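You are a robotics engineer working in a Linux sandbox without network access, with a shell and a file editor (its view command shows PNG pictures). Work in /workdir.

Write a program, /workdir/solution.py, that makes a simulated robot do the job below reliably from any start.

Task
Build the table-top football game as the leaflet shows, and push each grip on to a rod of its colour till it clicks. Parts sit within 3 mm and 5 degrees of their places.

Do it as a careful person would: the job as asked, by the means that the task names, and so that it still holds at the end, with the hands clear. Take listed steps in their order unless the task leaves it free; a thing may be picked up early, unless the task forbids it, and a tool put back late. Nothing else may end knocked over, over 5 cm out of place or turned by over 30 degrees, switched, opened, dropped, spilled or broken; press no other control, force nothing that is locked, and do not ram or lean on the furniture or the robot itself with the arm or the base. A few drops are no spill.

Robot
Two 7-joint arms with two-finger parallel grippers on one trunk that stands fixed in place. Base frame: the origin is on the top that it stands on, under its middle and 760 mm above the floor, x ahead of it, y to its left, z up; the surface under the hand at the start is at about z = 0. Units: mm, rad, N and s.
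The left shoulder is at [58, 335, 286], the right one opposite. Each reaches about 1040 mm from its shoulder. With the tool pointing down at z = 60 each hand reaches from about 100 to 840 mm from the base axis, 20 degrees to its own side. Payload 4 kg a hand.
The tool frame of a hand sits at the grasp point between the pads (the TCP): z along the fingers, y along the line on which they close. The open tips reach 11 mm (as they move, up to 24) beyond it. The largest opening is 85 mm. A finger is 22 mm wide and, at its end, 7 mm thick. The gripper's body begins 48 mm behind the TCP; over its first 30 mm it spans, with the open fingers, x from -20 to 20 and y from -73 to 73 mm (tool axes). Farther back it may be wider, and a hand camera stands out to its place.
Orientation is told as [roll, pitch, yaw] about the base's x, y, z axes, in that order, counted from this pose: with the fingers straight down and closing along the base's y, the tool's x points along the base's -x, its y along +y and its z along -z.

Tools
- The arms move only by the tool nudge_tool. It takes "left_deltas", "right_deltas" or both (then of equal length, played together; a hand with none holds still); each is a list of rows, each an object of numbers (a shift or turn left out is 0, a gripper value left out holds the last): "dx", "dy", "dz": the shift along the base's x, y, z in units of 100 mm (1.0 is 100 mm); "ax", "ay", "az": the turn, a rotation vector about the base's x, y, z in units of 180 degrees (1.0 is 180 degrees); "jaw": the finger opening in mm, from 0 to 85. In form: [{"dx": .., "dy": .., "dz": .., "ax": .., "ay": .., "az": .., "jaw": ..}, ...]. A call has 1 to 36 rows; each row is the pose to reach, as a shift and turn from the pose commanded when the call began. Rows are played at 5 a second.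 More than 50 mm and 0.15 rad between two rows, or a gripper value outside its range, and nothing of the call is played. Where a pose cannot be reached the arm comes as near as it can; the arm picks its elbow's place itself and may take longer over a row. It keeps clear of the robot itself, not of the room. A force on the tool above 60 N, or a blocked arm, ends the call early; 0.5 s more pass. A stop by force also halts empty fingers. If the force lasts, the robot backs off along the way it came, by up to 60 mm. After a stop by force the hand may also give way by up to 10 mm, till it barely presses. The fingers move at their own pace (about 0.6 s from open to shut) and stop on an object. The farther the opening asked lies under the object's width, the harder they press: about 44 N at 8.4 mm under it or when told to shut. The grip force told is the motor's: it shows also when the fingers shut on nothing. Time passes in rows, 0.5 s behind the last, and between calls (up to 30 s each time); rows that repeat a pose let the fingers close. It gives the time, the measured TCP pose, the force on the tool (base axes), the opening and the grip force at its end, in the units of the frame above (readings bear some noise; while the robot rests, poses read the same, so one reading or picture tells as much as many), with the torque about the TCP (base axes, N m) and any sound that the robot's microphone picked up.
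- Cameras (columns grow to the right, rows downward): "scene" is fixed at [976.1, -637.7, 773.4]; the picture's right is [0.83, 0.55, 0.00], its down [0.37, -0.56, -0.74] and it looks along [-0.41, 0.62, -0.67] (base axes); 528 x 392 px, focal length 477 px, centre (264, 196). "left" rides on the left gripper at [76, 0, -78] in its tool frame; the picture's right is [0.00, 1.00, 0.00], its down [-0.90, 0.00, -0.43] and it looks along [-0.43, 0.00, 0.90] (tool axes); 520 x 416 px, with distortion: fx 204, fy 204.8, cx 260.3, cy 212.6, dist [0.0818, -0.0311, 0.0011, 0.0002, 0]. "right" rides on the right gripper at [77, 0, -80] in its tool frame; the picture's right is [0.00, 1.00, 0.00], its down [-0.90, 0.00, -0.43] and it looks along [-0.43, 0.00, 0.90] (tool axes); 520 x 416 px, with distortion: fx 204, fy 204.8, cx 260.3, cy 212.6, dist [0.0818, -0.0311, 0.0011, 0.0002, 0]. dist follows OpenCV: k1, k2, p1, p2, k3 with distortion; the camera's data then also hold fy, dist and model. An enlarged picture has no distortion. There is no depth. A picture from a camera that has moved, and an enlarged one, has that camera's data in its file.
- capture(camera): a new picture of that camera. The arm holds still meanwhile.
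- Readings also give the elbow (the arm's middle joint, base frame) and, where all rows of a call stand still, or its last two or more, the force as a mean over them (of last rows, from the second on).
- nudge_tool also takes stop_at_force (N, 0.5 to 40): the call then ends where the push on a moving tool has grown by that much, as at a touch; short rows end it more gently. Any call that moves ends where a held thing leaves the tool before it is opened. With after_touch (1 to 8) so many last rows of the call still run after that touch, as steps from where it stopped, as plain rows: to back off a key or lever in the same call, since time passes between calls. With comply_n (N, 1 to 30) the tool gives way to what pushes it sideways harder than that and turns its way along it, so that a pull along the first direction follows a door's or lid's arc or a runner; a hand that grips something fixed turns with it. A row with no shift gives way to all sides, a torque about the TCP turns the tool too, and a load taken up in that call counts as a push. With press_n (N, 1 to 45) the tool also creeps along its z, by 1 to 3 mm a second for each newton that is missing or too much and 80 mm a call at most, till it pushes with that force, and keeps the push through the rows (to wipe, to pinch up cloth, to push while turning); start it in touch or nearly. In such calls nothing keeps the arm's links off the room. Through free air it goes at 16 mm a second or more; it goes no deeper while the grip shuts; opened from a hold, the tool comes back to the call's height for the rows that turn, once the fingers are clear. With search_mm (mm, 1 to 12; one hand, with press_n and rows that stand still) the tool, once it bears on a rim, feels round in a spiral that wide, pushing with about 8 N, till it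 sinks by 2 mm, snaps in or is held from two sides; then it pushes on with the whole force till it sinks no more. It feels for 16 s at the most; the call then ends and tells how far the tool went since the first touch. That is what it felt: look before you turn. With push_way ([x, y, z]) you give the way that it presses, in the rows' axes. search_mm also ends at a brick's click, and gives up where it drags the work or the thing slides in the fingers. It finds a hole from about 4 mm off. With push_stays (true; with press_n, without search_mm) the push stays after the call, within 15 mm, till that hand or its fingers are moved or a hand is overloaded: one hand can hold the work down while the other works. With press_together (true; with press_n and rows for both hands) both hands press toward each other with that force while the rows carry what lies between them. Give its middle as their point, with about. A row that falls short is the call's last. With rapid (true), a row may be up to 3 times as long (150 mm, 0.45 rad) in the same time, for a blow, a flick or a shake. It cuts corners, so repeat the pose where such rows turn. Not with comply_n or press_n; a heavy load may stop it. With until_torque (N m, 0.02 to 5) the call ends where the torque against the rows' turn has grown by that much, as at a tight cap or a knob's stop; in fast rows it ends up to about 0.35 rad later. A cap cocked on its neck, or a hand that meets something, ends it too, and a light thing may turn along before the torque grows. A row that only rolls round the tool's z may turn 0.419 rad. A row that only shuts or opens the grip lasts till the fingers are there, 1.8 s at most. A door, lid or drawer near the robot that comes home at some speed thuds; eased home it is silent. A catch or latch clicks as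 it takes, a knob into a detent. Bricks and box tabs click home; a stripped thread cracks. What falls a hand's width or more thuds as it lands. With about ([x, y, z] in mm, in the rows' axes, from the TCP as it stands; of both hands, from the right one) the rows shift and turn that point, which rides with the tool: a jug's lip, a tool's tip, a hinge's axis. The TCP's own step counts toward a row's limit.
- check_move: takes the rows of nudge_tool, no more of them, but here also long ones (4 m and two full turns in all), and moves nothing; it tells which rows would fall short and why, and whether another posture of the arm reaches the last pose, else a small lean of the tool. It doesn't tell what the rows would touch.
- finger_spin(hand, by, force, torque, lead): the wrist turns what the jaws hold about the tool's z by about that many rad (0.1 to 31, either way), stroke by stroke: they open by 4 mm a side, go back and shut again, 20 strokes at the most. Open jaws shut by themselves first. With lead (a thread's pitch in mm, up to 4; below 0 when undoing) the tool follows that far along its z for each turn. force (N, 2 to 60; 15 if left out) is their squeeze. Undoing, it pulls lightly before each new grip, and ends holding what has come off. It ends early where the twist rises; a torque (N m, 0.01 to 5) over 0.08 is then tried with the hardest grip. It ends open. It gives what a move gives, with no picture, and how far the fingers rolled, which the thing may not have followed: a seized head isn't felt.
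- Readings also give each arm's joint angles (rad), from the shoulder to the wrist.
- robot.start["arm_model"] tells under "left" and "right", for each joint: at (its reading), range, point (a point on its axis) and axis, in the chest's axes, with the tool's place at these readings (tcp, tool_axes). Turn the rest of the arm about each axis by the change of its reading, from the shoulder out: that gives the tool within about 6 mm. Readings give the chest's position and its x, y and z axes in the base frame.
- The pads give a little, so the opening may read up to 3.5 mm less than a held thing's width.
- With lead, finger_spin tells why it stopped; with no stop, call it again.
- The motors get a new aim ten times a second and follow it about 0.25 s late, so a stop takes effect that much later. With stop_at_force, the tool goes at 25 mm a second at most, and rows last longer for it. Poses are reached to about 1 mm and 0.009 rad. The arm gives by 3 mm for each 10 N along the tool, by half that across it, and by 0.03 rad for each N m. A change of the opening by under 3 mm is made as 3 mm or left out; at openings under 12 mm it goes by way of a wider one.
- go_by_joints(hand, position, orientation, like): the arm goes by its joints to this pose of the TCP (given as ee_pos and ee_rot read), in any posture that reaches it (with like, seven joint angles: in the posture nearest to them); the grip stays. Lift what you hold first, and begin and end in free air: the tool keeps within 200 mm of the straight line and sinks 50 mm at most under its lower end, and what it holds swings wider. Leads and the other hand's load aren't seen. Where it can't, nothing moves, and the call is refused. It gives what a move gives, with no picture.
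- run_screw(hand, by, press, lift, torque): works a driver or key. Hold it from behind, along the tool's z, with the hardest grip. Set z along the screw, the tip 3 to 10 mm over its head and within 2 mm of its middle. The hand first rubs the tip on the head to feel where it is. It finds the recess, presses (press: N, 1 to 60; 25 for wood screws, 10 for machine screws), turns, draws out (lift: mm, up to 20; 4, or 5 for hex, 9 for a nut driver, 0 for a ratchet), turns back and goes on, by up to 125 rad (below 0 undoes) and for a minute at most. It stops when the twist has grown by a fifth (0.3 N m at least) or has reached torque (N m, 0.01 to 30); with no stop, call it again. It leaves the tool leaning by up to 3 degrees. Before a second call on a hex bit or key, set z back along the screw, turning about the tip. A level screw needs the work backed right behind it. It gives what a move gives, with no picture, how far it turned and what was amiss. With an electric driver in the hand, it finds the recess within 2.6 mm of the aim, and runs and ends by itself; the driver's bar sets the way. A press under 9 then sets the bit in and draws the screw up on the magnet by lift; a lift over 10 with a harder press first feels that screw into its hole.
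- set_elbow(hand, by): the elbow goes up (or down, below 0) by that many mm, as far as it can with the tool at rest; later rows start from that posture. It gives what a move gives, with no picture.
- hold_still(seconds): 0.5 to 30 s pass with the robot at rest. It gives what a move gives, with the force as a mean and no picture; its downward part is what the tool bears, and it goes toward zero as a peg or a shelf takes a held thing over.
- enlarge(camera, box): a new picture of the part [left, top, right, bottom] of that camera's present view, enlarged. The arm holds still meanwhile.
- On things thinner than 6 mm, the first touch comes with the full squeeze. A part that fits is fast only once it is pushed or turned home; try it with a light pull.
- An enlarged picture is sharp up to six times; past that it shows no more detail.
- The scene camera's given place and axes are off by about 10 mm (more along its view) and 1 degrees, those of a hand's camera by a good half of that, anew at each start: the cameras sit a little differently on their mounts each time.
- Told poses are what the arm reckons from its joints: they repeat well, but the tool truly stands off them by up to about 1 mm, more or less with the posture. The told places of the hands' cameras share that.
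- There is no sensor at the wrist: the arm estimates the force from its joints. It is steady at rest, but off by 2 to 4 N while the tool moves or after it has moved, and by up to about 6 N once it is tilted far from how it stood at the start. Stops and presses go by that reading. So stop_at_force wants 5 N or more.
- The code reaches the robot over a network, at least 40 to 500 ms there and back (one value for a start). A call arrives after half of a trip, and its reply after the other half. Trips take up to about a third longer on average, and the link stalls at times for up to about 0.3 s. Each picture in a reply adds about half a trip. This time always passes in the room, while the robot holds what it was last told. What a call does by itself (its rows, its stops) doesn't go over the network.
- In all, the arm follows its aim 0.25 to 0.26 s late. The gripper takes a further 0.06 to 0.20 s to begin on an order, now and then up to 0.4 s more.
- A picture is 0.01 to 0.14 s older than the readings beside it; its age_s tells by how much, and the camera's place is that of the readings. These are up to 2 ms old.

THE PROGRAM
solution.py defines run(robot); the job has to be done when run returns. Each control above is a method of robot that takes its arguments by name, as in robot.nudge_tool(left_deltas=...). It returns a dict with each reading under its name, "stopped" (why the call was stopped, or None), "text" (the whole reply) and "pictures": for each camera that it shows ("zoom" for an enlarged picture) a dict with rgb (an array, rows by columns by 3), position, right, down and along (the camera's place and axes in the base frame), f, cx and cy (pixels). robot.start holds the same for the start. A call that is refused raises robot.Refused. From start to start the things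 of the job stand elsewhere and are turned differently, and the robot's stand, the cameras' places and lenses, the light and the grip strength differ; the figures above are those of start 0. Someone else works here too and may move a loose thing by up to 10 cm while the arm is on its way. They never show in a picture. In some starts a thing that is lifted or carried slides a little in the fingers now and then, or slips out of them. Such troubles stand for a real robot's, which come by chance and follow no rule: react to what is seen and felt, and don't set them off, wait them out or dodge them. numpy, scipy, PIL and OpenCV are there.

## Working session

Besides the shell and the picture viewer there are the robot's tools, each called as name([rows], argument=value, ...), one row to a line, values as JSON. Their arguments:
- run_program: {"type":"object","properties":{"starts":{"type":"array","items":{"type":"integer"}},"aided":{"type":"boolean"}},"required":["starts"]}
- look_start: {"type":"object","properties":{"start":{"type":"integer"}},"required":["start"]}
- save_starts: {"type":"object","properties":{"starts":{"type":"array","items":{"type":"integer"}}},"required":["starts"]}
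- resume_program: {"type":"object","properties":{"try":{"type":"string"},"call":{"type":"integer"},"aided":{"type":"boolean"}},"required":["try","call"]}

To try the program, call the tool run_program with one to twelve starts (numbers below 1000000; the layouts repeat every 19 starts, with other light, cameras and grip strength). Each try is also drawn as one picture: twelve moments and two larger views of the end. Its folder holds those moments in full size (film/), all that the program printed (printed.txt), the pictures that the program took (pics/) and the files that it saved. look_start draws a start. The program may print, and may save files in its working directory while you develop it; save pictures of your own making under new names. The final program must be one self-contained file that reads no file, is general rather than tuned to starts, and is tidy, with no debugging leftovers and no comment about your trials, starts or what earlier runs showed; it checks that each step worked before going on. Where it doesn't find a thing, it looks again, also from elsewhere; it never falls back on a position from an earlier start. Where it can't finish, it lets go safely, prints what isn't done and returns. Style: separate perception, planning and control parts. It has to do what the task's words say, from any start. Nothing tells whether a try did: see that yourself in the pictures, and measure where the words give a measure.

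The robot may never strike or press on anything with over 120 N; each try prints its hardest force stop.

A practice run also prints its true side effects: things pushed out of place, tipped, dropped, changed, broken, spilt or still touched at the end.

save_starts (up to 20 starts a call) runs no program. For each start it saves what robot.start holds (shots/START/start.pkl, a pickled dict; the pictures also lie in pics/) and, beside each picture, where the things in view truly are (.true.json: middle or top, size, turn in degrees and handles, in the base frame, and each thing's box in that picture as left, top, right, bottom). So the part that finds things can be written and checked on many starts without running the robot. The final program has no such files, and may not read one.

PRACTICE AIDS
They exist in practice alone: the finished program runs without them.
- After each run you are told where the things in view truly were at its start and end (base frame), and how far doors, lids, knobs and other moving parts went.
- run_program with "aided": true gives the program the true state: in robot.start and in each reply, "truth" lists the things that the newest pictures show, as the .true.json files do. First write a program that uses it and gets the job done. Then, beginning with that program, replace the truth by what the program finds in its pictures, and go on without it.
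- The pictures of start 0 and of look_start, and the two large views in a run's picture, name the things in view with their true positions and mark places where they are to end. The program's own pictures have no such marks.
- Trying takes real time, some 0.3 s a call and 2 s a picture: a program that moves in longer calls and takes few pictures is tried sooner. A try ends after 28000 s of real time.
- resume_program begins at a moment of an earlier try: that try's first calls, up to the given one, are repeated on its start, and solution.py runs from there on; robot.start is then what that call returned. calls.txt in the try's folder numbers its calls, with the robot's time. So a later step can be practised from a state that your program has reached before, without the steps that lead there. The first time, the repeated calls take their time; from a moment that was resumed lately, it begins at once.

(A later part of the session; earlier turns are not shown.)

```bash
cd /workdir && ls -la . src runs | head -100 && wc -l src/*.py && cat build.sh && cat src/a_geometry.py src/b_kit.py src/c_hand.py
```

```text
.:
total 200
drwxr-xr-x  9 agent agent  4096 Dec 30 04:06 .
drwxr-xr-x 22 root  root   4096 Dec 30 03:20 ..
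-rw-r--r--  1 agent agent   176 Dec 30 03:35 D0.npy
-rw-r--r--  1 agent agent   576 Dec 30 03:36 X1.npy
drwxr-xr-x  2 agent agent  4096 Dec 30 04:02 __pycache__
-rwxr-xr-x  1 agent agent   145 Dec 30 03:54 build.sh
-rw-r--r--  1 agent agent  1489 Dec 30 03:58 dev_rec.py
-rw-r--r--  1 agent agent  2551 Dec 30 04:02 dev_survey.py
-rw-r--r--  1 agent agent  1423 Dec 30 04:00 devlib.py
-rw-r--r--  1 agent agent   642 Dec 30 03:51 devtruth.py
-rw-r--r--  1 agent agent  1630 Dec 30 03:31 exp.py
-rw-r--r--  1 agent agent  1624 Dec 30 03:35 geo1.py
-rw-r--r--  1 agent agent   713 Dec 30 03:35 geo2.py
-rw-r--r--  1 agent agent  2653 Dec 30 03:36 geo3.py
-rw-r--r--  1 agent agent  2511 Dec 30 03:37 geo4.py
-rw-r--r--  1 agent agent  2021 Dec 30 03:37 geo5.py
-rw-r--r--  1 agent agent  2997 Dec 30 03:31 kin0.py
-rw-r--r--  1 agent agent  2447 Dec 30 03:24 lib0.py
-rw-r--r--  1 agent agent   490 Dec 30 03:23 mont.py
-rw-r--r--  1 agent agent   619 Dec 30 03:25 mz.py
drwxr-xr-x  2 agent agent  4096 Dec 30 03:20 pics
drwxr-xr-x 14 agent agent  4096 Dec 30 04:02 runs
drwxr-xr-x 21 agent agent  4096 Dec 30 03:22 shots
-rw-r--r--  1 agent agent 57607 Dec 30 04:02 solution.py
drwxr-xr-x  2 agent agent  4096 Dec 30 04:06 src
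drwxr-xr-x  3 agent agent  4096 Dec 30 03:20 start0
-rw-r--r--  1 agent agent  1248 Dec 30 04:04 t1.py
-rw-r--r--  1 agent agent   575 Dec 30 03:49 t_case.py
-rw-r--r--  1 agent agent   340 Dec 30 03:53 t_dbg.py
-rw-r--r--  1 agent agent  1314 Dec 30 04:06 t_find.py
-rw-r--r--  1 agent agent  1196 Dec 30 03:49 t_fit.py
-rw-r--r--  1 agent agent  1157 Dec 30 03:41 t_ik.py
-rw-r--r--  1 agent agent   441 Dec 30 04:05 t_mask.py
-rw-r--r--  1 agent agent   765 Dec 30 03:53 t_ov.py
-rw-r--r--  1 agent agent  2622 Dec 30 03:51 t_plan.py
drwxr-xr-x  2 agent agent  4096 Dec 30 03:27 v

runs:
total 56
drwxr-xr-x 14 agent agent 4096 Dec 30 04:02 .
drwxr-xr-x  9 agent agent 4096 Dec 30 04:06 ..
drwxr-xr-x  3 agent agent 4096 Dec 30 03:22 002_start1
drwxr-xr-x  4 agent agent 4096 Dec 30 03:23 003_start6
drwxr-xr-x  4 agent agent 4096 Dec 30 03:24 004_start6
drwxr-xr-x  4 agent agent 4096 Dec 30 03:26 005_start6
drwxr-xr-x  4 agent agent 4096 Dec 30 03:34 006_start6
drwxr-xr-x  4 agent agent 4096 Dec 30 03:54 007_start6
drwxr-xr-x  4 agent agent 4096 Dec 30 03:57 008_start6
drwxr-xr-x  4 agent agent 4096 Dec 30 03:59 009_start4
drwxr-xr-x  4 agent agent 4096 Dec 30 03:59 009_start6
drwxr-xr-x  4 agent agent 4096 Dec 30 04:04 010_start13
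drwxr-xr-x  4 agent agent 4096 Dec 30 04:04 010_start4
drwxr-xr-x  4 agent agent 4096 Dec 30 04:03 010_start7

src:
total 88
drwxr-xr-x 2 agent agent  4096 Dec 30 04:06 .
drwxr-xr-x 9 agent agent  4096 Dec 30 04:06 ..
-rw-r--r-- 1 agent agent  3650 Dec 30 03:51 a_geometry.py
-rw-r--r-- 1 agent agent  6277 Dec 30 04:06 b_kit.py
-rw-r--r-- 1 agent agent  1922 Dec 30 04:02 c_hand.py
-rw-r--r-- 1 agent agent  4324 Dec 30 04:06 d_view.py
-rw-r--r-- 1 agent agent  8487 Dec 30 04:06 e_fit.py
-rw-r--r-- 1 agent agent 10422 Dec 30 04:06 e_gfind.py
-rw-r--r-- 1 agent agent  4329 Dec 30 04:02 f_arm.py
-rw-r--r-- 1 agent agent  3958 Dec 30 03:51 g_grasps.py
-rw-r--r-- 1 agent agent 11441 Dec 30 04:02 h_planner.py
-rw-r--r-- 1 agent agent  5588 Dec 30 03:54 i_control.py
  122 src/a_geometry.py
  121 src/b_kit.py
   42 src/c_hand.py
   86 src/d_view.py
  156 src/e_fit.py
  179 src/e_gfind.py
   77 src/f_arm.py
   80 src/g_grasps.py
  187 src/h_planner.py
  106 src/i_control.py
 1156 total
#!/bin/bash
# build.sh [dev files...]
cd /workdir; cat src/[a-z]_*.py "$@" > solution.py; python3 -m py_compile solution.py && wc -l solution.py
"""Builds the table-top football game in the order of its leaflet.

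Lengths are in mm, angles in rad unless a name says otherwise, and a pose is a 4 x 4 matrix.
The parts of this file: geometry, the kit, the hand, perception, planning, control, the job.
"""
import functools
import itertools
from collections import namedtuple

import cv2
import numpy as np
from scipy import ndimage
from scipy.optimize import least_squares
from scipy.spatial.transform import Rotation


class Trouble(Exception):
    """A step did not work; the text says why."""


# ======================================================================================
# Geometry
# ======================================================================================

X, Y, Z = np.eye(3)


def pose(rotation=np.eye(3), position=(0, 0, 0)):
    matrix = np.eye(4)
    matrix[:3, :3], matrix[:3, 3] = rotation, position
    return matrix


def shift(x=0.0, y=0.0, z=0.0):
    return pose(position=(x, y, z))


def turn(axis, degrees):
    return pose(Rotation.from_rotvec(np.radians(degrees) * axis).as_matrix())


def inverse(matrix):
    return pose(matrix[:3, :3].T, -matrix[:3, :3].T @ matrix[:3, 3])


def apply(matrix, points):
    return np.asarray(points, float) @ matrix[:3, :3].T + matrix[:3, 3]


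def from_vector(vector):
    """The pose of a shift and a rotation vector, six numbers in all."""
    return pose(Rotation.from_rotvec(vector[3:]).as_matrix(), vector[:3])


def to_vector(matrix):
    return np.r_[matrix[:3, 3], Rotation.from_matrix(matrix[:3, :3]).as_rotvec()]


def moved(matrix, offset):
    """The pose shifted along the base's axes."""
    return pose(position=offset) @ matrix


def apart(a, b):
    """The distance and the angle (degrees) between two poses."""
    vector = to_vector(inverse(a) @ b)
    return np.linalg.norm(vector[:3]), np.degrees(np.linalg.norm(vector[3:]))


def between(a, b, share):
    return a @ from_vector(to_vector(inverse(a) @ b) * share)


def heading(vector):
    """The direction of a vector as seen from above, in degrees."""
    return np.degrees(np.arctan2(vector[1], vector[0]))


def unit(vectors):
    return vectors / np.maximum(np.linalg.norm(vectors, axis=-1, keepdims=True), 1e-9)


def corners(xs, ys, zs):
    return np.array(list(itertools.product(xs, ys, zs)), float)


def ring(radius, count=32):
    angles = np.arange(count) * 2 * np.pi / count
    return radius * np.c_[np.cos(angles), np.sin(angles)]


def lathed(*stations):
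    """Points of a round body along x, from (x, radius) pairs."""
    return np.vstack([np.c_[np.full(32, x), ring(radius)] for x, radius in stations])


class Box(namedtuple("Box", "frame half")):
    """A box, given by the pose of its middle and half of its size."""

    @classmethod
    def spanning(cls, xs, ys, zs):
        low, high = np.sort([xs, ys, zs], axis=1).T
        return cls(pose(position=(low + high) / 2), (high - low) / 2)

    def placed(self, matrix):
        return Box(matrix @ self.frame, self.half)

    def corners(self):
        return apply(self.frame, corners(*[(-h, h) for h in self.half]))

    def edge_points(self, spacing):
        """Points along the twelve edges."""
        axes = [np.linspace(-h, h, int(2 * h / spacing) + 2) for h in self.half]
        grid = corners(*axes)
        return apply(self.frame, grid[np.isclose(np.abs(grid), self.half).sum(1) >= 2])

    def distance(self, points):
        """How far points lie outside of the box; below 0 within it."""
        over = np.abs(apply(inverse(self.frame), points)) - self.half
        return np.linalg.norm(np.maximum(over, 0), axis=-1) + np.minimum(over.max(-1), 0)


# ======================================================================================
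# The kit: the shapes of its parts, and where the leaflet puts them
# ======================================================================================

Solid = namedtuple("Solid", "colour points")  # a convex piece whose outline can be seen


class Kind:
    """One sort of thing, in its own axes: z is up, x is its long way."""

    def __init__(self, name, colour, boxes, solids=(), lines=(), rest=0.0, margin=1.5):
        self.name, self.colour, self.boxes = name, colour, boxes
        self.rest, self.margin = rest, margin  # the origin's height at rest; the berth that the hands give it
        self.solids = solids or [Solid(colour, box.corners()) for box in boxes]
        self.lines = np.array(lines, float).reshape(-1, 2, 3)  # white lines: their two ends
        self.points = np.vstack([box.corners() for box in boxes])
        self.hull = Box.spanning(*zip(self.points.min(0), self.points.max(0)))
        self.size = 2 * self.hull.half


FLOOR_Z, WALL_Z, PIN_Z, ROD_Z = 12.1, 54.0, 82.0, 49.0
PIN_X, PIN_Y = 143.0, 80.0
GOAL_AREA_X = 123.2
ROD_TIP, ROD_TAIL, COLLAR_X = 123.0, -107.0, 62.5
GRIP_HALF, GRIP_RADIUS, GRIP_DEPTH = 20.0, 8.0, 20.0


def case_kind():
    """The case: x runs from the red end to the blue one, the origin is on the table."""
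    lines = [((0, -72), (0, -27)), ((0, -20), (0, 20)), ((0, 27), (0, 72))]
    boxes = [Box.spanning((-150, 150), (-85, 85), (0, FLOOR_Z)), Box.spanning((-176, 176), (-36, 36), (0, FLOOR_Z))]
    for end in (-1, 1):
        arc = [(23.3 * end * np.cos(a), 23.3 * np.sin(a)) for a in np.linspace(-1.35, 1.35, 19)]
        lines += list(zip(arc, arc[1:])) + [((107.2 * end, -31), (107.2 * end, 31))]
        boxes.append(Box.spanning((-150, 150), (75 * end, 85 * end), (0, WALL_Z)))
        for side in (-1, 1):
            lines.append(((110 * end, 33.7 * side), (136 * end, 33.7 * side)))
            boxes.append(Box.spanning((140 * end, 150 * end), (28 * side, 75 * side), (0, WALL_Z)))
            boxes.append(Box.spanning((-2.5, 2.5), (-2.5, 2.5), (WALL_Z, PIN_Z)).placed(shift(PIN_X * end, PIN_Y * side)))
    kind = Kind("case", "green", boxes, lines=np.pad(lines, ((0, 0), (0, 0), (0, 1)), constant_values=FLOOR_Z))
    kind.solids = []
    return kind


def goal_kind():
    """A goal: its mouth faces -x, and the two ribs of each side take the end wall between them."""
    height = (-20.5, 20.5)
    boxes = [Box.spanning((-16.9, 16.9), (-27.5, 27.5), height)]
    boxes += [Box.spanning(xs, (27 * side, 32 * side), height) for xs in ((-16.9, -13.4), (-2.6, 1.1)) for side in (-1, 1)]
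    net = [((x, y - 1, 20.4), (x, y + 1, 20.4)) for x in -5.9 + 4.0 * np.arange(5) for y in -19.8 + 4.4 * np.arange(10)]
    net += [((x - 1, y, 20.4), (x + 1, y, 20.4)) for x in -7.9 + 4.0 * np.arange(6) for y in -17.6 + 4.4 * np.arange(9)]
    return Kind("goal", "white", boxes, lines=net, rest=20.5)


def strip_kind(name, colour, length):
    """A side rail or an end bar, with a hole near each end."""
    box = Box.spanning((-length / 2, length / 2), (-8, 8), (-6, 6))
    holes = [Solid("hole", np.c_[ring(3.0) + (end * (length / 2 - 9), 0), np.full(32, 6)]) for end in (-1, 1)]
    return Kind(name, colour, [box], [Solid(colour, box.corners())] + holes, rest=6.0)


def rod_kind(name, colour, men):
    """A rod: the origin is midway between its collars, and the end that takes the grip is at +x."""
    boxes = [Box.spanning((ROD_TAIL, ROD_TIP), (-3, 3), (-3, 3))]
    solids = [Solid("steel", lathed((ROD_TAIL + 1, 3), (ROD_TIP - 1, 3), (ROD_TIP, 2)))]
    for x in (-COLLAR_X, COLLAR_X):
        boxes.append(Box.spanning((x - 2.5, x + 2.5), (-6, 6), (-6, 6)))
        solids.append(Solid("black", lathed((x - 2.5, 6), (x + 2.5, 6))))
    for x in men:
        boxes.append(Box.spanning((x - 6, x + 6), (-6, 6), (-33, 17)))
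        solids.append(Solid(colour, rounded((12, 12, 28), 2.5) + (x, 0, 3)))
        solids.append(Solid(colour, rounded((10, 8, 26), 1.0) + (x, 0, -20)))
    kind = Kind(name, colour, boxes, solids, rest=42.0)
    kind.men = men
    return kind


def rounded(size, radius):
    """Points of a box with rounded edges."""
    ball = radius * unit(corners(*[(0, 0.5, 1)] * 3)[1:])
    return np.vstack([(np.array(size) / 2 - radius + ball) * signs for signs in corners(*[(-1, 1)] * 3)])


def grip_kind(colour):
    """A grip: its hole is at -x, and its other end is bevelled."""
    body = lathed((-GRIP_HALF, GRIP_RADIUS), (GRIP_HALF - 2, GRIP_RADIUS), (GRIP_HALF, GRIP_RADIUS - 2))
    box = Box.spanning((-GRIP_HALF, GRIP_HALF), *[(-GRIP_RADIUS, GRIP_RADIUS)] * 2)
    return Kind(colour + " grip", colour, [box], [Solid(colour, body)], rest=GRIP_RADIUS)


def leaflet_kind():
    """The leaflet on its stand: its lower edge is the y axis, and it leans back towards -x."""
    board = Box.spanning((-3, 0), (-210, 210), (0, 297)).placed(turn(Y, -27))
    foot = Box.spanning((-193, 0), (-210, 210), (0, 4))
    return Kind("leaflet", "white", [board, foot], [Solid("paper", board.corners())], margin=12)


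CASE, GOAL, LEAFLET = case_kind(), goal_kind(), leaflet_kind()
HOLDER = Kind("rod holder", "brown", [Box.spanning(xs, (-88, 88), (0, top)) for xs, top in
                                      (((-85, 85), 6), ((-85, -75), 45), ((75, 85), 45))], margin=4)
STAND = Kind("robot's stand", "white", [Box.spanning((-65, 65), (-65, 65), (0, 350))], margin=15)
RAIL = strip_kind("side rail", "brown", 304)
RED_BAR, BLUE_BAR = strip_kind("red end bar", "red", 178), strip_kind("blue end bar", "blue", 178)
RED_DEFENCE, RED_ATTACK = rod_kind("red defence rod", "red", (-27, 27)), rod_kind("red attack rod", "red", (-42, 0, 42))
BLUE_DEFENCE, BLUE_ATTACK = rod_kind("blue defence rod", "blue", (-27, 27)), rod_kind("blue attack rod", "blue", (-42, 0, 42))
RED_GRIP, BLUE_GRIP = grip_kind("red"), grip_kind("blue")
STRIPS = (RAIL, RED_BAR, BLUE_BAR)
RODS = (RED_DEFENCE, RED_ATTACK, BLUE_DEFENCE, BLUE_ATTACK)
GRIPS = (RED_GRIP, BLUE_GRIP)


class Thing:
    """A thing in the room, with what is believed of it."""

    def __init__(self, kind, where):
        self.kind, self.pose = kind, where

    def boxes(self):
        return [box.placed(self.pose) for box in self.kind.boxes]


# ======================================================================================
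# The hand: its shape in the tool's axes
# ======================================================================================

SIDES = ("left", "right")
TOOL_DOWN = turn(Y, 180)  # the pose from which the robot counts roll, pitch and yaw
CAMERA_MOUNT = shift(77.0, 0, -79.65) @ turn(Y, -25.5) @ turn(Z, 90)  # as the robot reckons it
FINGER_HALF, FULLY_OPEN = 11.0, 85


def tip_reach(opening):
    """How far the fingertips reach beyond the TCP; they swing back as they open."""
    return np.sqrt(57.15 ** 2 - (opening / 2 - 4.6) ** 2) - 32.85


def finger_boxes(opening):
    """The pad, its carrier and the knuckles of both fingers."""
    tip, boxes = tip_reach(opening), []
    for side in (-1, 1):
        for half, thick, front, back in ((FINGER_HALF, 7.2, 0, 38), (8, 14.2, 6, 38), (19.5, 31, 38, tip + 48)):
            boxes.append(Box.spanning((-half, half), (side * opening / 2, side * (opening / 2 + thick)), (tip - back, tip - front)))
    return boxes


def hand_solids(opening):
    """What the hand's own camera sees of it."""
    return [box.corners() for box in finger_boxes(opening) + [Box.spanning((-17, 17), (-70, 70), (-70, -48))]]


HAND_BULK = np.array([(0, y, -66, 21) for y in (-52, -26, 0, 26, 52)]  # spheres: palm, body, cameras
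                     + [(0, 0, z, 41) for z in (-105, -135, -165)] + [(-42, 0, -100, 25), (82, 0, -98, 26)]
                     + [(58, y, -152, 26) for y in (-28, 0, 28)], float)


@functools.lru_cache(maxsize=None)
def hand_spheres(opening):
    """Spheres that cover the hand, as centres and radii; the fingers' edges are points."""
    points = np.vstack([box.edge_points(spacing) for box, spacing in zip(finger_boxes(opening), (5, 6, 12) * 2)])
    spheres = np.vstack([np.c_[points, np.zeros(len(points))], HAND_BULK])
    return spheres[:, :3], spheres[:, 3]
```

```bash
cd /workdir && cat src/d_view.py src/e_fit.py src/e_gfind.py
```

```text
# ======================================================================================
# Perception
# ======================================================================================

WORKSPACE = (-100, 1100), (-900, 900)  # the part of the table that the hands can get to


class View:
    """One picture without distortion, and the camera that took it."""

    def __init__(self, picture, correction=np.eye(4)):
        axes = np.column_stack([picture["right"], picture["down"], picture["along"]])
        self.told = pose(Rotation.from_matrix(axes).as_matrix(), picture["position"])
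        self.camera = self.told @ correction
        self.focal, self.centre = picture["f"], np.array([picture["cx"], picture["cy"]]) - 0.5
        self.image = balanced(cv2.GaussianBlur(picture["rgb"].astype(np.float32), (0, 0), 0.7))
        self.hidden = np.zeros(self.image.shape[:2], bool)
        self._masks = {}

    def project(self, points):
        """Pixels of points, and how many pixels a millimetre spans there."""
        local = apply(inverse(self.camera), points)
        scale = self.focal / np.maximum(local[..., 2], 1.0)
        return local[..., :2] * scale[..., None] + self.centre, scale

    def on_level(self, pixels, z):
        """The points at height z that pixels show."""
        rays = np.c_[(np.atleast_2d(pixels) - self.centre) / self.focal, np.ones(len(np.atleast_2d(pixels)))]
        rays = rays @ self.camera[:3, :3].T
        return self.camera[:3, 3] + rays * ((z - self.camera[2, 3]) / np.minimum(rays[:, 2:], -0.05))

    def cover(self, solids, margin):
        """Which pixels convex solids (arrays of points) cover, with a margin in mm."""
        mask = np.zeros(self.hidden.shape, np.uint8)
        for points in solids:
            pixels, scale = self.project(points)
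            if np.median(scale) < self.focal / 10:
                hull = cv2.convexHull(np.clip(pixels, -2e4, 2e4).round().astype(np.int32))
                cv2.fillConvexPoly(mask, hull, 1)
                cv2.polylines(mask, [hull], True, 1, int(min(2 * margin * np.median(scale), 200)) + 1)
        return mask > 0

    def mask(self, colour):
        """Which pixels have a colour."""
        if colour not in self._masks:
            self._masks[colour] = colour_mask(self.image, colour)
        return self._masks[colour]

    def read(self, layer, pixels, outside=0.0):
        """The values of a layer of this picture at pixels."""
        grid = np.asarray(pixels, np.float32).reshape(len(pixels), -1, 2)
        values = cv2.remap(layer.astype(np.float32, copy=False), grid, None, cv2.INTER_LINEAR, borderValue=[outside] * 4)
        return values.reshape(np.shape(pixels)[:-1] + layer.shape[2:])


def tints(image):
    """How much redder than green, how much greener than blue, and how light each pixel is."""
    red, green, blue = np.log(image + 8).transpose(2, 0, 1)
    return red - green, green - blue, image.mean(2)


def balanced(image):
    """The picture in standard light, going by the wood of the table and the case."""
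    warm, yellow, light = tints(image)
    wood = (np.abs(yellow - 0.45) < 0.25) & (np.abs(warm - 0.25) < 0.17) & (warm < yellow - 0.05) & (light > 60)
    if wood.mean() < 0.02:
        return image
    return image * (np.array([180, 142, 93]) / np.median(image[wood & (light >= np.median(light[wood]))], axis=0)).astype(np.float32)


def colour_mask(image, colour):
    warm, yellow, light = tints(image)
    rules = {
        "red": lambda: (warm - yellow > 0.36) & (warm > 0.42),
        "blue": lambda: (yellow < -0.12) & (warm + yellow < -0.3),
        "green": lambda: (warm < -0.15) & (yellow > 0.12),
        "white": lambda: (warm + yellow < 0.42) & (np.abs(warm) < 0.22) & (yellow > -0.2) & (light > 85),
        "paper": lambda: rules["white"]() & (light > 135),
        "brown": lambda: (np.abs(warm - yellow - 0.25 * np.log(light / 138 + 0.01) - 0.35) < 0.35) & (warm > 0.2) & (light < 115),
        "black": lambda: (np.abs(warm + yellow) < 0.35) & (np.abs(warm) < 0.2) & (light < 85),
        "steel": lambda: (np.abs(warm + yellow) < 0.5) & (np.abs(warm) < 0.25) & (light > 45),
        "hole": lambda: light < 0.8 * ndimage.median_filter(light[::4, ::4], 25).repeat(4, 0).repeat(4, 1)[:len(light), :light.shape[1]],
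    }
    return rules[colour]()


# ---- Fitting a known shape to a picture ------------------------------------------------

Fit = namedtuple("Fit", "pose information support seen")
Leeway = namedtuple("Leeway", "frame spread")  # how far a pose may be off, in the axes of a frame


def on_table(where):
    return Leeway(pose(position=where[:3, 3]), (60, 60, 0.8, 0.003, 0.003, 1))


def anywhere(where):
    return Leeway(pose(position=where[:3, 3]), (60, 60, 30, 0.3, 0.3, 1))


def in_fingers(tool, opening):
    return Leeway(tool @ shift(z=tip_reach(opening) - 6), (15, 0.8, 15, 0.015, 0.4, 0.015))


def outline_samples(view, kind, where):
    """Points on the outlines of a thing's solids: the points, their outward normals, and colours."""
    hulls = []
    for solid in kind.solids:
        points = apply(where, solid.points)
        pixels = view.project(points)[0].astype(np.float32)
        order = cv2.convexHull(pixels, returnPoints=False)[:, 0]
        hulls.append((solid.colour, points[order], pixels[order]))
    samples = []
    for colour, points, pixels in hulls:
        ends, steps = np.roll(points, -1, 0), np.roll(pixels, -1, 0) - pixels
        lengths = np.linalg.norm(ends - points, axis=1) * np.minimum(view.project(points)[1], view.project(ends)[1])
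        lengths = np.minimum(lengths, np.linalg.norm(steps, axis=1))
        marks = np.r_[0, np.cumsum(lengths)]
        along = np.arange(0.5, marks[-1], max(2.0 if colour == "hole" else 4.0, marks[-1] / 600))
        edge = np.searchsorted(marks, along) - 1
        spots = points[edge] + (ends - points)[edge] * ((along - marks[edge]) / lengths[edge])[:, None]
        normals = unit(steps[edge] @ [[0, -1], [1, 0]])
        beyond = view.project(spots)[0] + 1.5 * normals
        free = np.ones(len(spots), bool)
        for other_colour, _, other in hulls:
            if other is not pixels and "hole" not in (colour, other_colour) and (other_colour != "steel" or colour == "black"):
                free &= ~within(other, beyond)
        samples.append((spots[free], normals[free], colour))
    return samples


def within(hull, pixels):
    normals = (np.roll(hull, -1, 0) - hull) @ [[0, -1], [1, 0]]
    return (pixels @ normals.T < (hull * normals).sum(1)).all(1)


def line_samples(view, kind, where):
    """Points on a thing's white lines, and the lines' normals in the picture."""
    lines = apply(where, kind.lines)
    counts = (np.linalg.norm(lines[:, 1] - lines[:, 0], axis=1) / 2.5).astype(int).clip(1)
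    index = np.repeat(np.arange(len(lines)), counts)
    shares = np.concatenate([(np.arange(n) + 0.5) / n for n in counts])[:, None]
    ends = view.project(lines)[0]
    return lines[index, 0] * (1 - shares) + lines[index, 1] * shares, unit((ends[:, 1] - ends[:, 0]) @ [[0, -1], [1, 0]])[index]


def measure_offsets(view, points, normals, colour, reach):
    """How far along each normal (pixels) the picture shows the edge or line; NaN where it shows none."""
    pixels, scale = view.project(points)
    limits = np.maximum(reach * scale, 2.5)[:, None]
    width = max(0.7 * np.median(scale), 0.8)
    steps = np.arange(-1, 1.001, 1 / np.ceil(2 * min(limits.max(), 90) + 8 * width + 8))
    steps *= (len(steps) - 1) / 4
    grid = pixels[:, None] + steps[:, None] * normals[:, None]
    if colour == "line":
        profile = view.read(view.image.min(2), grid)
        strength = -ndimage.gaussian_filter1d(profile, 2 * width, order=2) * (2 * width) ** 2
        merit = strength * (strength > 0.09 * profile) * (strength > 5)
    else:
        strength = np.linalg.norm(ndimage.gaussian_filter1d(np.sqrt(view.read(view.image, grid)), 1.6, axis=1, order=1), axis=2)
        coloured = view.read(view.mask(colour), grid)
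        merit = strength * (strength > 0.06) * (np.roll(coloured, 4, 1) > 0.5) * (1 - 0.8 * np.roll(coloured, -5, 1))
    peak = (strength >= np.roll(strength, 1, 1)) & (strength > np.roll(strength, -1, 1)) & (np.abs(steps) <= limits)
    merit = merit * peak * (1 - 0.6 * (steps / limits) ** 2)
    best, rows = merit.argmax(1).clip(1, len(steps) - 2), np.arange(len(points))
    before, here, after = (strength[rows, best + k] for k in (-1, 0, 1))
    offsets = steps[best] + 0.25 * (before - after) / np.minimum(before - 2 * here + after, -1e-9)
    return np.where(merit[rows, best] > 0, offsets, np.nan)


def fit(view, kind, start, leeway, cover=(), reaches=(5, 3, 1.5, 0.8, 0.6)):
    """The pose at which a thing's outlines and lines match the picture best.

    Solids in cover hide what lies behind them. Of the result, support is the share of the outline
    that the picture bears out, and seen the share that is in view."""
    hidden = view.hidden | view.cover(cover, 1.5)
    hidden[[0, 1, 2, -3, -2, -1]] = hidden[:, [0, 1, 2, -3, -2, -1]] = True
    hidden = hidden.astype(np.float32)
    prior = np.diag(1 / np.square(leeway.spread))
    anchor, change = inverse(leeway.frame) @ start, np.zeros(6)
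    where, information, support, seen = start, prior, 0.0, 0.0
    for reach in reaches:
        groups = outline_samples(view, kind, where)
        if len(kind.lines) and (not groups or reach < 2):
            groups.append((*line_samples(view, kind, where), "line"))
        total, found = sum(len(group[0]) for group in groups), []
        for points, normals, colour in groups:
            shown = view.read(hidden, view.project(points)[0], 1.0) < 0.1 if len(points) else []
            if np.any(shown):
                points, normals = points[shown], normals[shown]
                found.append((points, normals, measure_offsets(view, points, normals, colour, reach)))
        if not found:
            break
        points, normals, offsets = (np.concatenate(column) for column in zip(*found))
        seen, valid = len(points) / total, np.isfinite(offsets)
        if valid.sum() < 8:
            return Fit(where, prior, 0.0, seen)
        local, normals = apply(inverse(where), points[valid]), normals[valid]
        aims = view.project(points[valid])[0] + offsets[valid, None] * normals
        for tolerance in reach * np.array([1.0, 0.6, 0.4, 0.3]):
            points = apply(where, local)
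            pixels, scale = view.project(points)
            misses = ((aims - pixels) * normals).sum(1)
            slopes = np.c_[normals, -(normals * (pixels - view.centre)).sum(1) / view.focal] * scale[:, None]
            slopes = slopes @ view.camera[:3, :3].T @ leeway.frame[:3, :3]
            slopes = np.c_[slopes, np.cross(apply(inverse(leeway.frame), points) - change[:3], slopes)]
            weights = 1 / (1 + (misses / np.maximum(tolerance * scale, 0.5)) ** 2) ** 2
            weights *= min(1, 80 / len(points)) / (0.3 ** 2 + (0.06 * scale) ** 2)
            information = slopes.T @ (slopes * weights[:, None]) + prior
            step = np.linalg.solve(information, slopes.T @ (weights * misses) - prior @ change)
            change = np.r_[change[:3] + step[:3], (Rotation.from_rotvec(step[3:]) * Rotation.from_rotvec(change[3:])).as_rotvec()]
            where = leeway.frame @ from_vector(change) @ anchor
        support = np.sum(np.abs(misses) < np.maximum(0.4 * scale, 1.0)) / len(valid)
    return Fit(where, information, support, seen)


def case_cover(where):
    """The walls of the case, which hide parts of its pitch."""
    return [box.placed(where).corners() for box in CASE.boxes[2:]]


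def solve_mount(views, fits):
    """How the camera truly sits on its mount, from views of the case that the hand took turned in several ways."""
    arm_error = np.diag(np.square([0.25, 0.25, 0.25, 0.001, 0.001, 0.001]))
    whiten = [np.linalg.cholesky(np.linalg.inv(np.linalg.inv(found.information) + arm_error)).T for found in fits]
    seen = [inverse(view.camera) @ found.pose for view, found in zip(views, fits)]

    def case_of(unknown):
        return shift(*unknown[6:9]) @ turn(Z, unknown[9])

    def misses(unknown):
        case, rows = case_of(unknown), [unknown[:3] / 15, unknown[3:6] / 0.02, unknown[8:9] / 0.4]
        for view, local, weight in zip(views, seen, whiten):
            where = view.told @ from_vector(unknown[:6]) @ local
            rows.append(weight @ np.r_[where[:3, 3] - case[:3, 3], Rotation.from_matrix(where[:3, :3] @ case[:3, :3].T).as_rotvec()])
        return np.concatenate(rows)

    last = fits[-1].pose
    result = least_squares(misses, np.r_[np.zeros(6), last[:2, 3], 0, heading(last[:3, 0])], x_scale="jac")
    return from_vector(result.x[:6]), case_of(result.x), np.abs(result.fun).max()


# ---- Finding things --------------------------------------------------------------------

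def level_grid(xs, ys, z, cell):
    """Points of a level rectangle, as the pixels of a map."""
    x, y = np.meshgrid(np.arange(xs[0], xs[1] + 0.1, cell), np.arange(ys[0], ys[1] + 0.1, cell))
    return np.dstack([x, y, np.full(x.shape, float(z))])


def spot_case(view):
    """Roughly where the case is, from its pitch's colours and lines; None if it is not in view."""
    table, green = level_grid(*WORKSPACE, FLOOR_Z, 6.0), view.mask("green")
    density = cv2.GaussianBlur(view.read(green, view.project(table)[0]), (0, 0), 10)
    middle = table[np.unravel_index(density.argmax(), density.shape)]
    span = 2 * int(5 * view.project(middle)[1]) + 5
    light = view.image.min(2)
    ridges = (light > 1.15 * cv2.blur(light, (span, span))) & (cv2.blur(green.astype(np.float32), (span, span)) > 0.35)
    layers = np.dstack([green, view.mask("red"), view.mask("blue"), ridges]).astype(np.float32)
    x, y, _ = level_grid((-140, 140), (-74, 74), 0, 2.0).transpose(2, 0, 1)
    area = (np.abs(x) > 107) & (np.abs(y) < 34)
    lines = (np.abs(x) < 2.5) | (np.abs(np.hypot(x, y) - 23.3) < 2.5)
    pattern = np.dstack([1.0 - 2 * area, 3 * area * (x < 0), 3 * area * (x > 0), 12 * (lines - lines.mean())]).astype(np.float32)
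    window = level_grid((-240, 240), (-134, 134), FLOOR_Z, 2.0)

    def match(angle):
        frame = shift(*middle[:2]) @ turn(Z, angle)
        ground = view.read(layers, view.project(apply(frame, window))[0])
        _, score, _, (column, row) = cv2.minMaxLoc(cv2.matchTemplate(ground, pattern, cv2.TM_CCORR))
        return score / area.size, angle, frame @ shift(2 * column - 100, 2 * row - 60)

    rough = max(map(match, np.arange(0, 360, 6.0)))[1]
    score, _, where = max(map(match, rough + np.arange(-4, 4.1, 1.0)))
    return where if score > 0.3 else None


class Plan:
    """Views laid flat, as maps of the table at any height."""

    CELL = 2.0

    def __init__(self, views, known=()):
        self.views, self.origin = views, np.array(WORKSPACE)[:, 0]
        self.size = tuple(int(span / self.CELL) for span in np.ptp(WORKSPACE, axis=1))
        self.cover = [solid for thing in known for solid in outer_solids(thing)]
        self.shown = [~(view.hidden | view.cover(self.cover, 2)) for view in views]

    def map(self, colour, levels, unseen=0.0):
        """How surely an upright body that spans the levels has that colour, for each cell."""
        total, weight = np.float32(1e-3 * unseen), np.float32(1e-3)
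        for view, shown in zip(self.views, self.shown):
            layers = np.dstack([view.mask(colour) & shown, shown]).astype(np.float32)
            flat = np.min([self._flatten(view, layers, z) for z in levels], 0)
            total, weight = total + flat[..., 0], weight + flat[..., 1]
        return total / weight

    def _flatten(self, view, layers, z):
        cells = np.float32([(0, 0), (50, 0), (0, 50), (50, 50)]) + np.float32((view.on_level(view.centre, z)[0, :2] - self.origin) / self.CELL)
        pixels = view.project(np.c_[cells * self.CELL + self.origin, np.full(4, z)])[0]
        return cv2.warpPerspective(layers, cv2.getPerspectiveTransform(np.float32(pixels), cells), self.size)

    def at(self, ground, points):
        """The values of a map at points."""
        cells = np.clip(((points[..., :2] - self.origin) / self.CELL).round().astype(int), 0, np.array(self.size) - 1)
        return ground[cells[..., 1], cells[..., 0]]

    def blobs(self, ground):
        """The middle, the extent and the area of each patch of a map."""
        _, _, stats, middles = cv2.connectedComponentsWithStats((ground > 0.5).astype(np.uint8))
        return [(middle, box[:4], box[4] * self.CELL ** 2) for middle, box in zip(middles[1:] * self.CELL + self.origin, stats[1:])]

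    def footprints(self, ground, length, width, least=0.45):
        """The poses on the table of rectangles of that size that stand out in a map, best first."""
        inner = [int(side / self.CELL / 2 - 0.4) * 2 + 1 for side in (length, width)]
        outer = [inner[0] + 12, inner[1] + 8]
        share, found = np.prod(inner) / np.prod(outer), []
        solid = cv2.morphologyEx(ground, cv2.MORPH_OPEN, np.ones((inner[1] // 2 + 1,) * 2, np.uint8))
        for _, (left, top, wide, high), area in self.blobs(solid):
            if area < 0.3 * length * width or np.hypot(wide, high) < 0.45 * inner[0]:
                continue
            middle, span = (float(left + wide / 2), float(top + high / 2)), int(np.hypot(wide, high) + outer[0] / 2)
            for angle in np.arange(0, 180, np.clip(300 / length, 1.5, 6)):
                warp = cv2.getRotationMatrix2D(middle, angle, 1.0) + [[0, 0, span / 2 - middle[0]], [0, 0, span / 2 - middle[1]]]
                turned = cv2.warpAffine(ground, warp, (span, span))
                inside, both = (cv2.blur(turned, tuple(size), borderType=cv2.BORDER_CONSTANT) for size in (inner, outer))
                score = inside - (both - share * inside) / (1 - share)
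                if score.max() > least:
                    peaks = (score > least) & (score == cv2.dilate(score, np.ones(inner[::-1], np.uint8)))
                    for row, column in np.argwhere(peaks)[:12]:
                        spot = (cv2.invertAffineTransform(warp) @ [column, row, 1]) * self.CELL + self.origin
                        found.append((score[row, column], shift(*spot) @ turn(Z, angle)))
        best = []
        for _, where in sorted(found, key=lambda entry: -entry[0]):
            if all(np.any(np.abs(apply(inverse(other), where[:3, 3])[:2]) > (0.8 * length, 0.9 * width)) for other in best):
                best.append(where)
        return best

    def best_fit(self, kind, guesses, reaches=(6, 3, 1.5, 0.8)):
        """The best fit from some guesses of one thing's pose, in the view that shows it best."""
        def merit(pair):
            view, shown = pair
            points = kind.hull.placed(guesses[0]).edge_points(10)
            pixels, scale = view.project(points)
            steepness = unit(view.camera[:3, 3] - guesses[0][:3, 3])[2]
            return view.read(shown, pixels).mean() ** 3 * np.sqrt(scale.min()) * steepness ** 2

        view = max(zip(self.views, self.shown), key=merit)[0]
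        return max((fit(view, kind, guess, on_table(guess), self.cover, reaches) for guess in guesses), key=lambda found: found.support)


def outer_solids(thing):
    """Convex solids that take in a thing and all that it hides."""
    if thing.kind is CASE:
        return [Box.spanning((-x, x), (-y, y), (0, z)).placed(thing.pose).corners() for x, y, z in ((150, 85, WALL_Z), (176, 36, FLOOR_Z))]
    return [box.corners() for box in thing.boxes()]


def find_leaflet(views, case):
    """The pose of the leaflet, from its bright sheet; None if it is not seen."""
    plan, lean = Plan(views, [case]), LEAFLET.boxes[0].frame[:3, :3]
    rows = [(height, np.linspace(-195, 195, 9), 1.0) for height in (15, 100, 200, 280)]
    rows += [(height, np.array([-228, 228]), -0.5) for height in (15, 100, 200, 280)]
    rows += [(height, np.linspace(-195, 195, 9), -1.0) for height in (-18, 315)]
    maps = {height: cv2.blur(plan.map("paper", [height * lean[2, 2]], unseen=0.4), (7, 7)) for height, _, _ in rows}

    def best(spots, angles):
        found = []
        for angle in angles:
            frame = turn(Z, angle)[:3, :3] @ lean
            scores = sum(weight * plan.at(maps[height], spots[:, None] + corners([0], ys, [height]) @ frame.T).mean(1) for height, ys, weight in rows)
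            found.append((scores.max(), angle, spots[scores.argmax()]))
        return max(found, key=lambda entry: entry[0])

    _, angle, spot = best(level_grid(*WORKSPACE, 0, 20.0).reshape(-1, 3), range(0, 360, 6))
    score, angle, spot = best(spot + level_grid((-30, 30), (-30, 30), 0, 3.0).reshape(-1, 3), angle + np.arange(-6, 7))
    if score < 2.0:
        return None
    rough = shift(*spot) @ turn(Z, angle)
    found = plan.best_fit(LEAFLET, [rough], (14, 7, 3, 2))
    return found.pose if found.support > 0.5 and apart(found.pose, rough)[0] < 25 else rough


def rod_guesses(plan, kind):
    """Poses of upright rods, from rows of men on a steel shaft."""
    men = [middle for middle, _, area in plan.blobs(plan.map(kind.colour, (kind.rest - 4, kind.rest + 13))) if 30 < area < 330]
    steel, guesses = plan.map("steel", [kind.rest], unseen=0.5), []
    for first, last in itertools.combinations(men, 2):
        middle = (first + last) / 2
        has_third = any(np.linalg.norm(man - middle) < 6 for man in men)
        if abs(np.linalg.norm(last - first) - np.ptp(kind.men)) < 6 and has_third == (len(kind.men) == 3):
            ways = [shift(*middle, kind.rest) @ turn(Z, heading(way)) for way in (last - first, first - last)]
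            shaft = corners(np.r_[-100:-68:4, 70:102:4], (-2, 0, 2), [0])
            if plan.at(steel, apply(ways[0], shaft)).reshape(-1, 3).max(1).mean() > 0.45:
                guesses.append(ways[:1])
    return guesses


def long_end(plan, where):
    """How surely the end of a rod's shaft that the pose takes for the long one is so: from -1 to 1."""
    steel = plan.map("steel", [where[2, 3]], unseen=0.5)
    tip = corners(np.arange(111, 121.0), (-2, 0, 2), [0])
    shares = [plan.at(steel, apply(where, tip * way)).reshape(-1, 3).max(1).mean() for way in (1, -1)]
    return shares[0] - shares[1]


def find(plan, kind):
    """Fits of all loose things of a kind that the plan's views show, best first."""
    if kind in RODS:
        guesses = rod_guesses(plan, kind)
    elif kind is GOAL:
        spots = plan.footprints(plan.map("paper", [2 * kind.rest]), 55, 34)
        guesses = [[spot @ shift(z=kind.rest) @ turn(Z, way) for way in (90, -90)] for spot in spots]
    else:
        spots = plan.footprints(plan.map(kind.colour, [kind.rest, 12]), *kind.size[:2], least=0.35 if kind in STRIPS else 0.5)
        guesses = [[spot @ shift(z=kind.rest) @ turn(Z, way) for way in ((0,) if kind in STRIPS else (0, 180))] for spot in spots]
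    fits = [plan.best_fit(kind, ways) for ways in guesses]
    if kind in RODS:
        fits = [found if long_end(plan, found.pose) > 0 else found._replace(pose=found.pose @ turn(Z, 180)) for found in fits]
    return sorted((found for found in fits if found.support > 0.5 and found.seen > 0.4), key=lambda found: -found.support)
```

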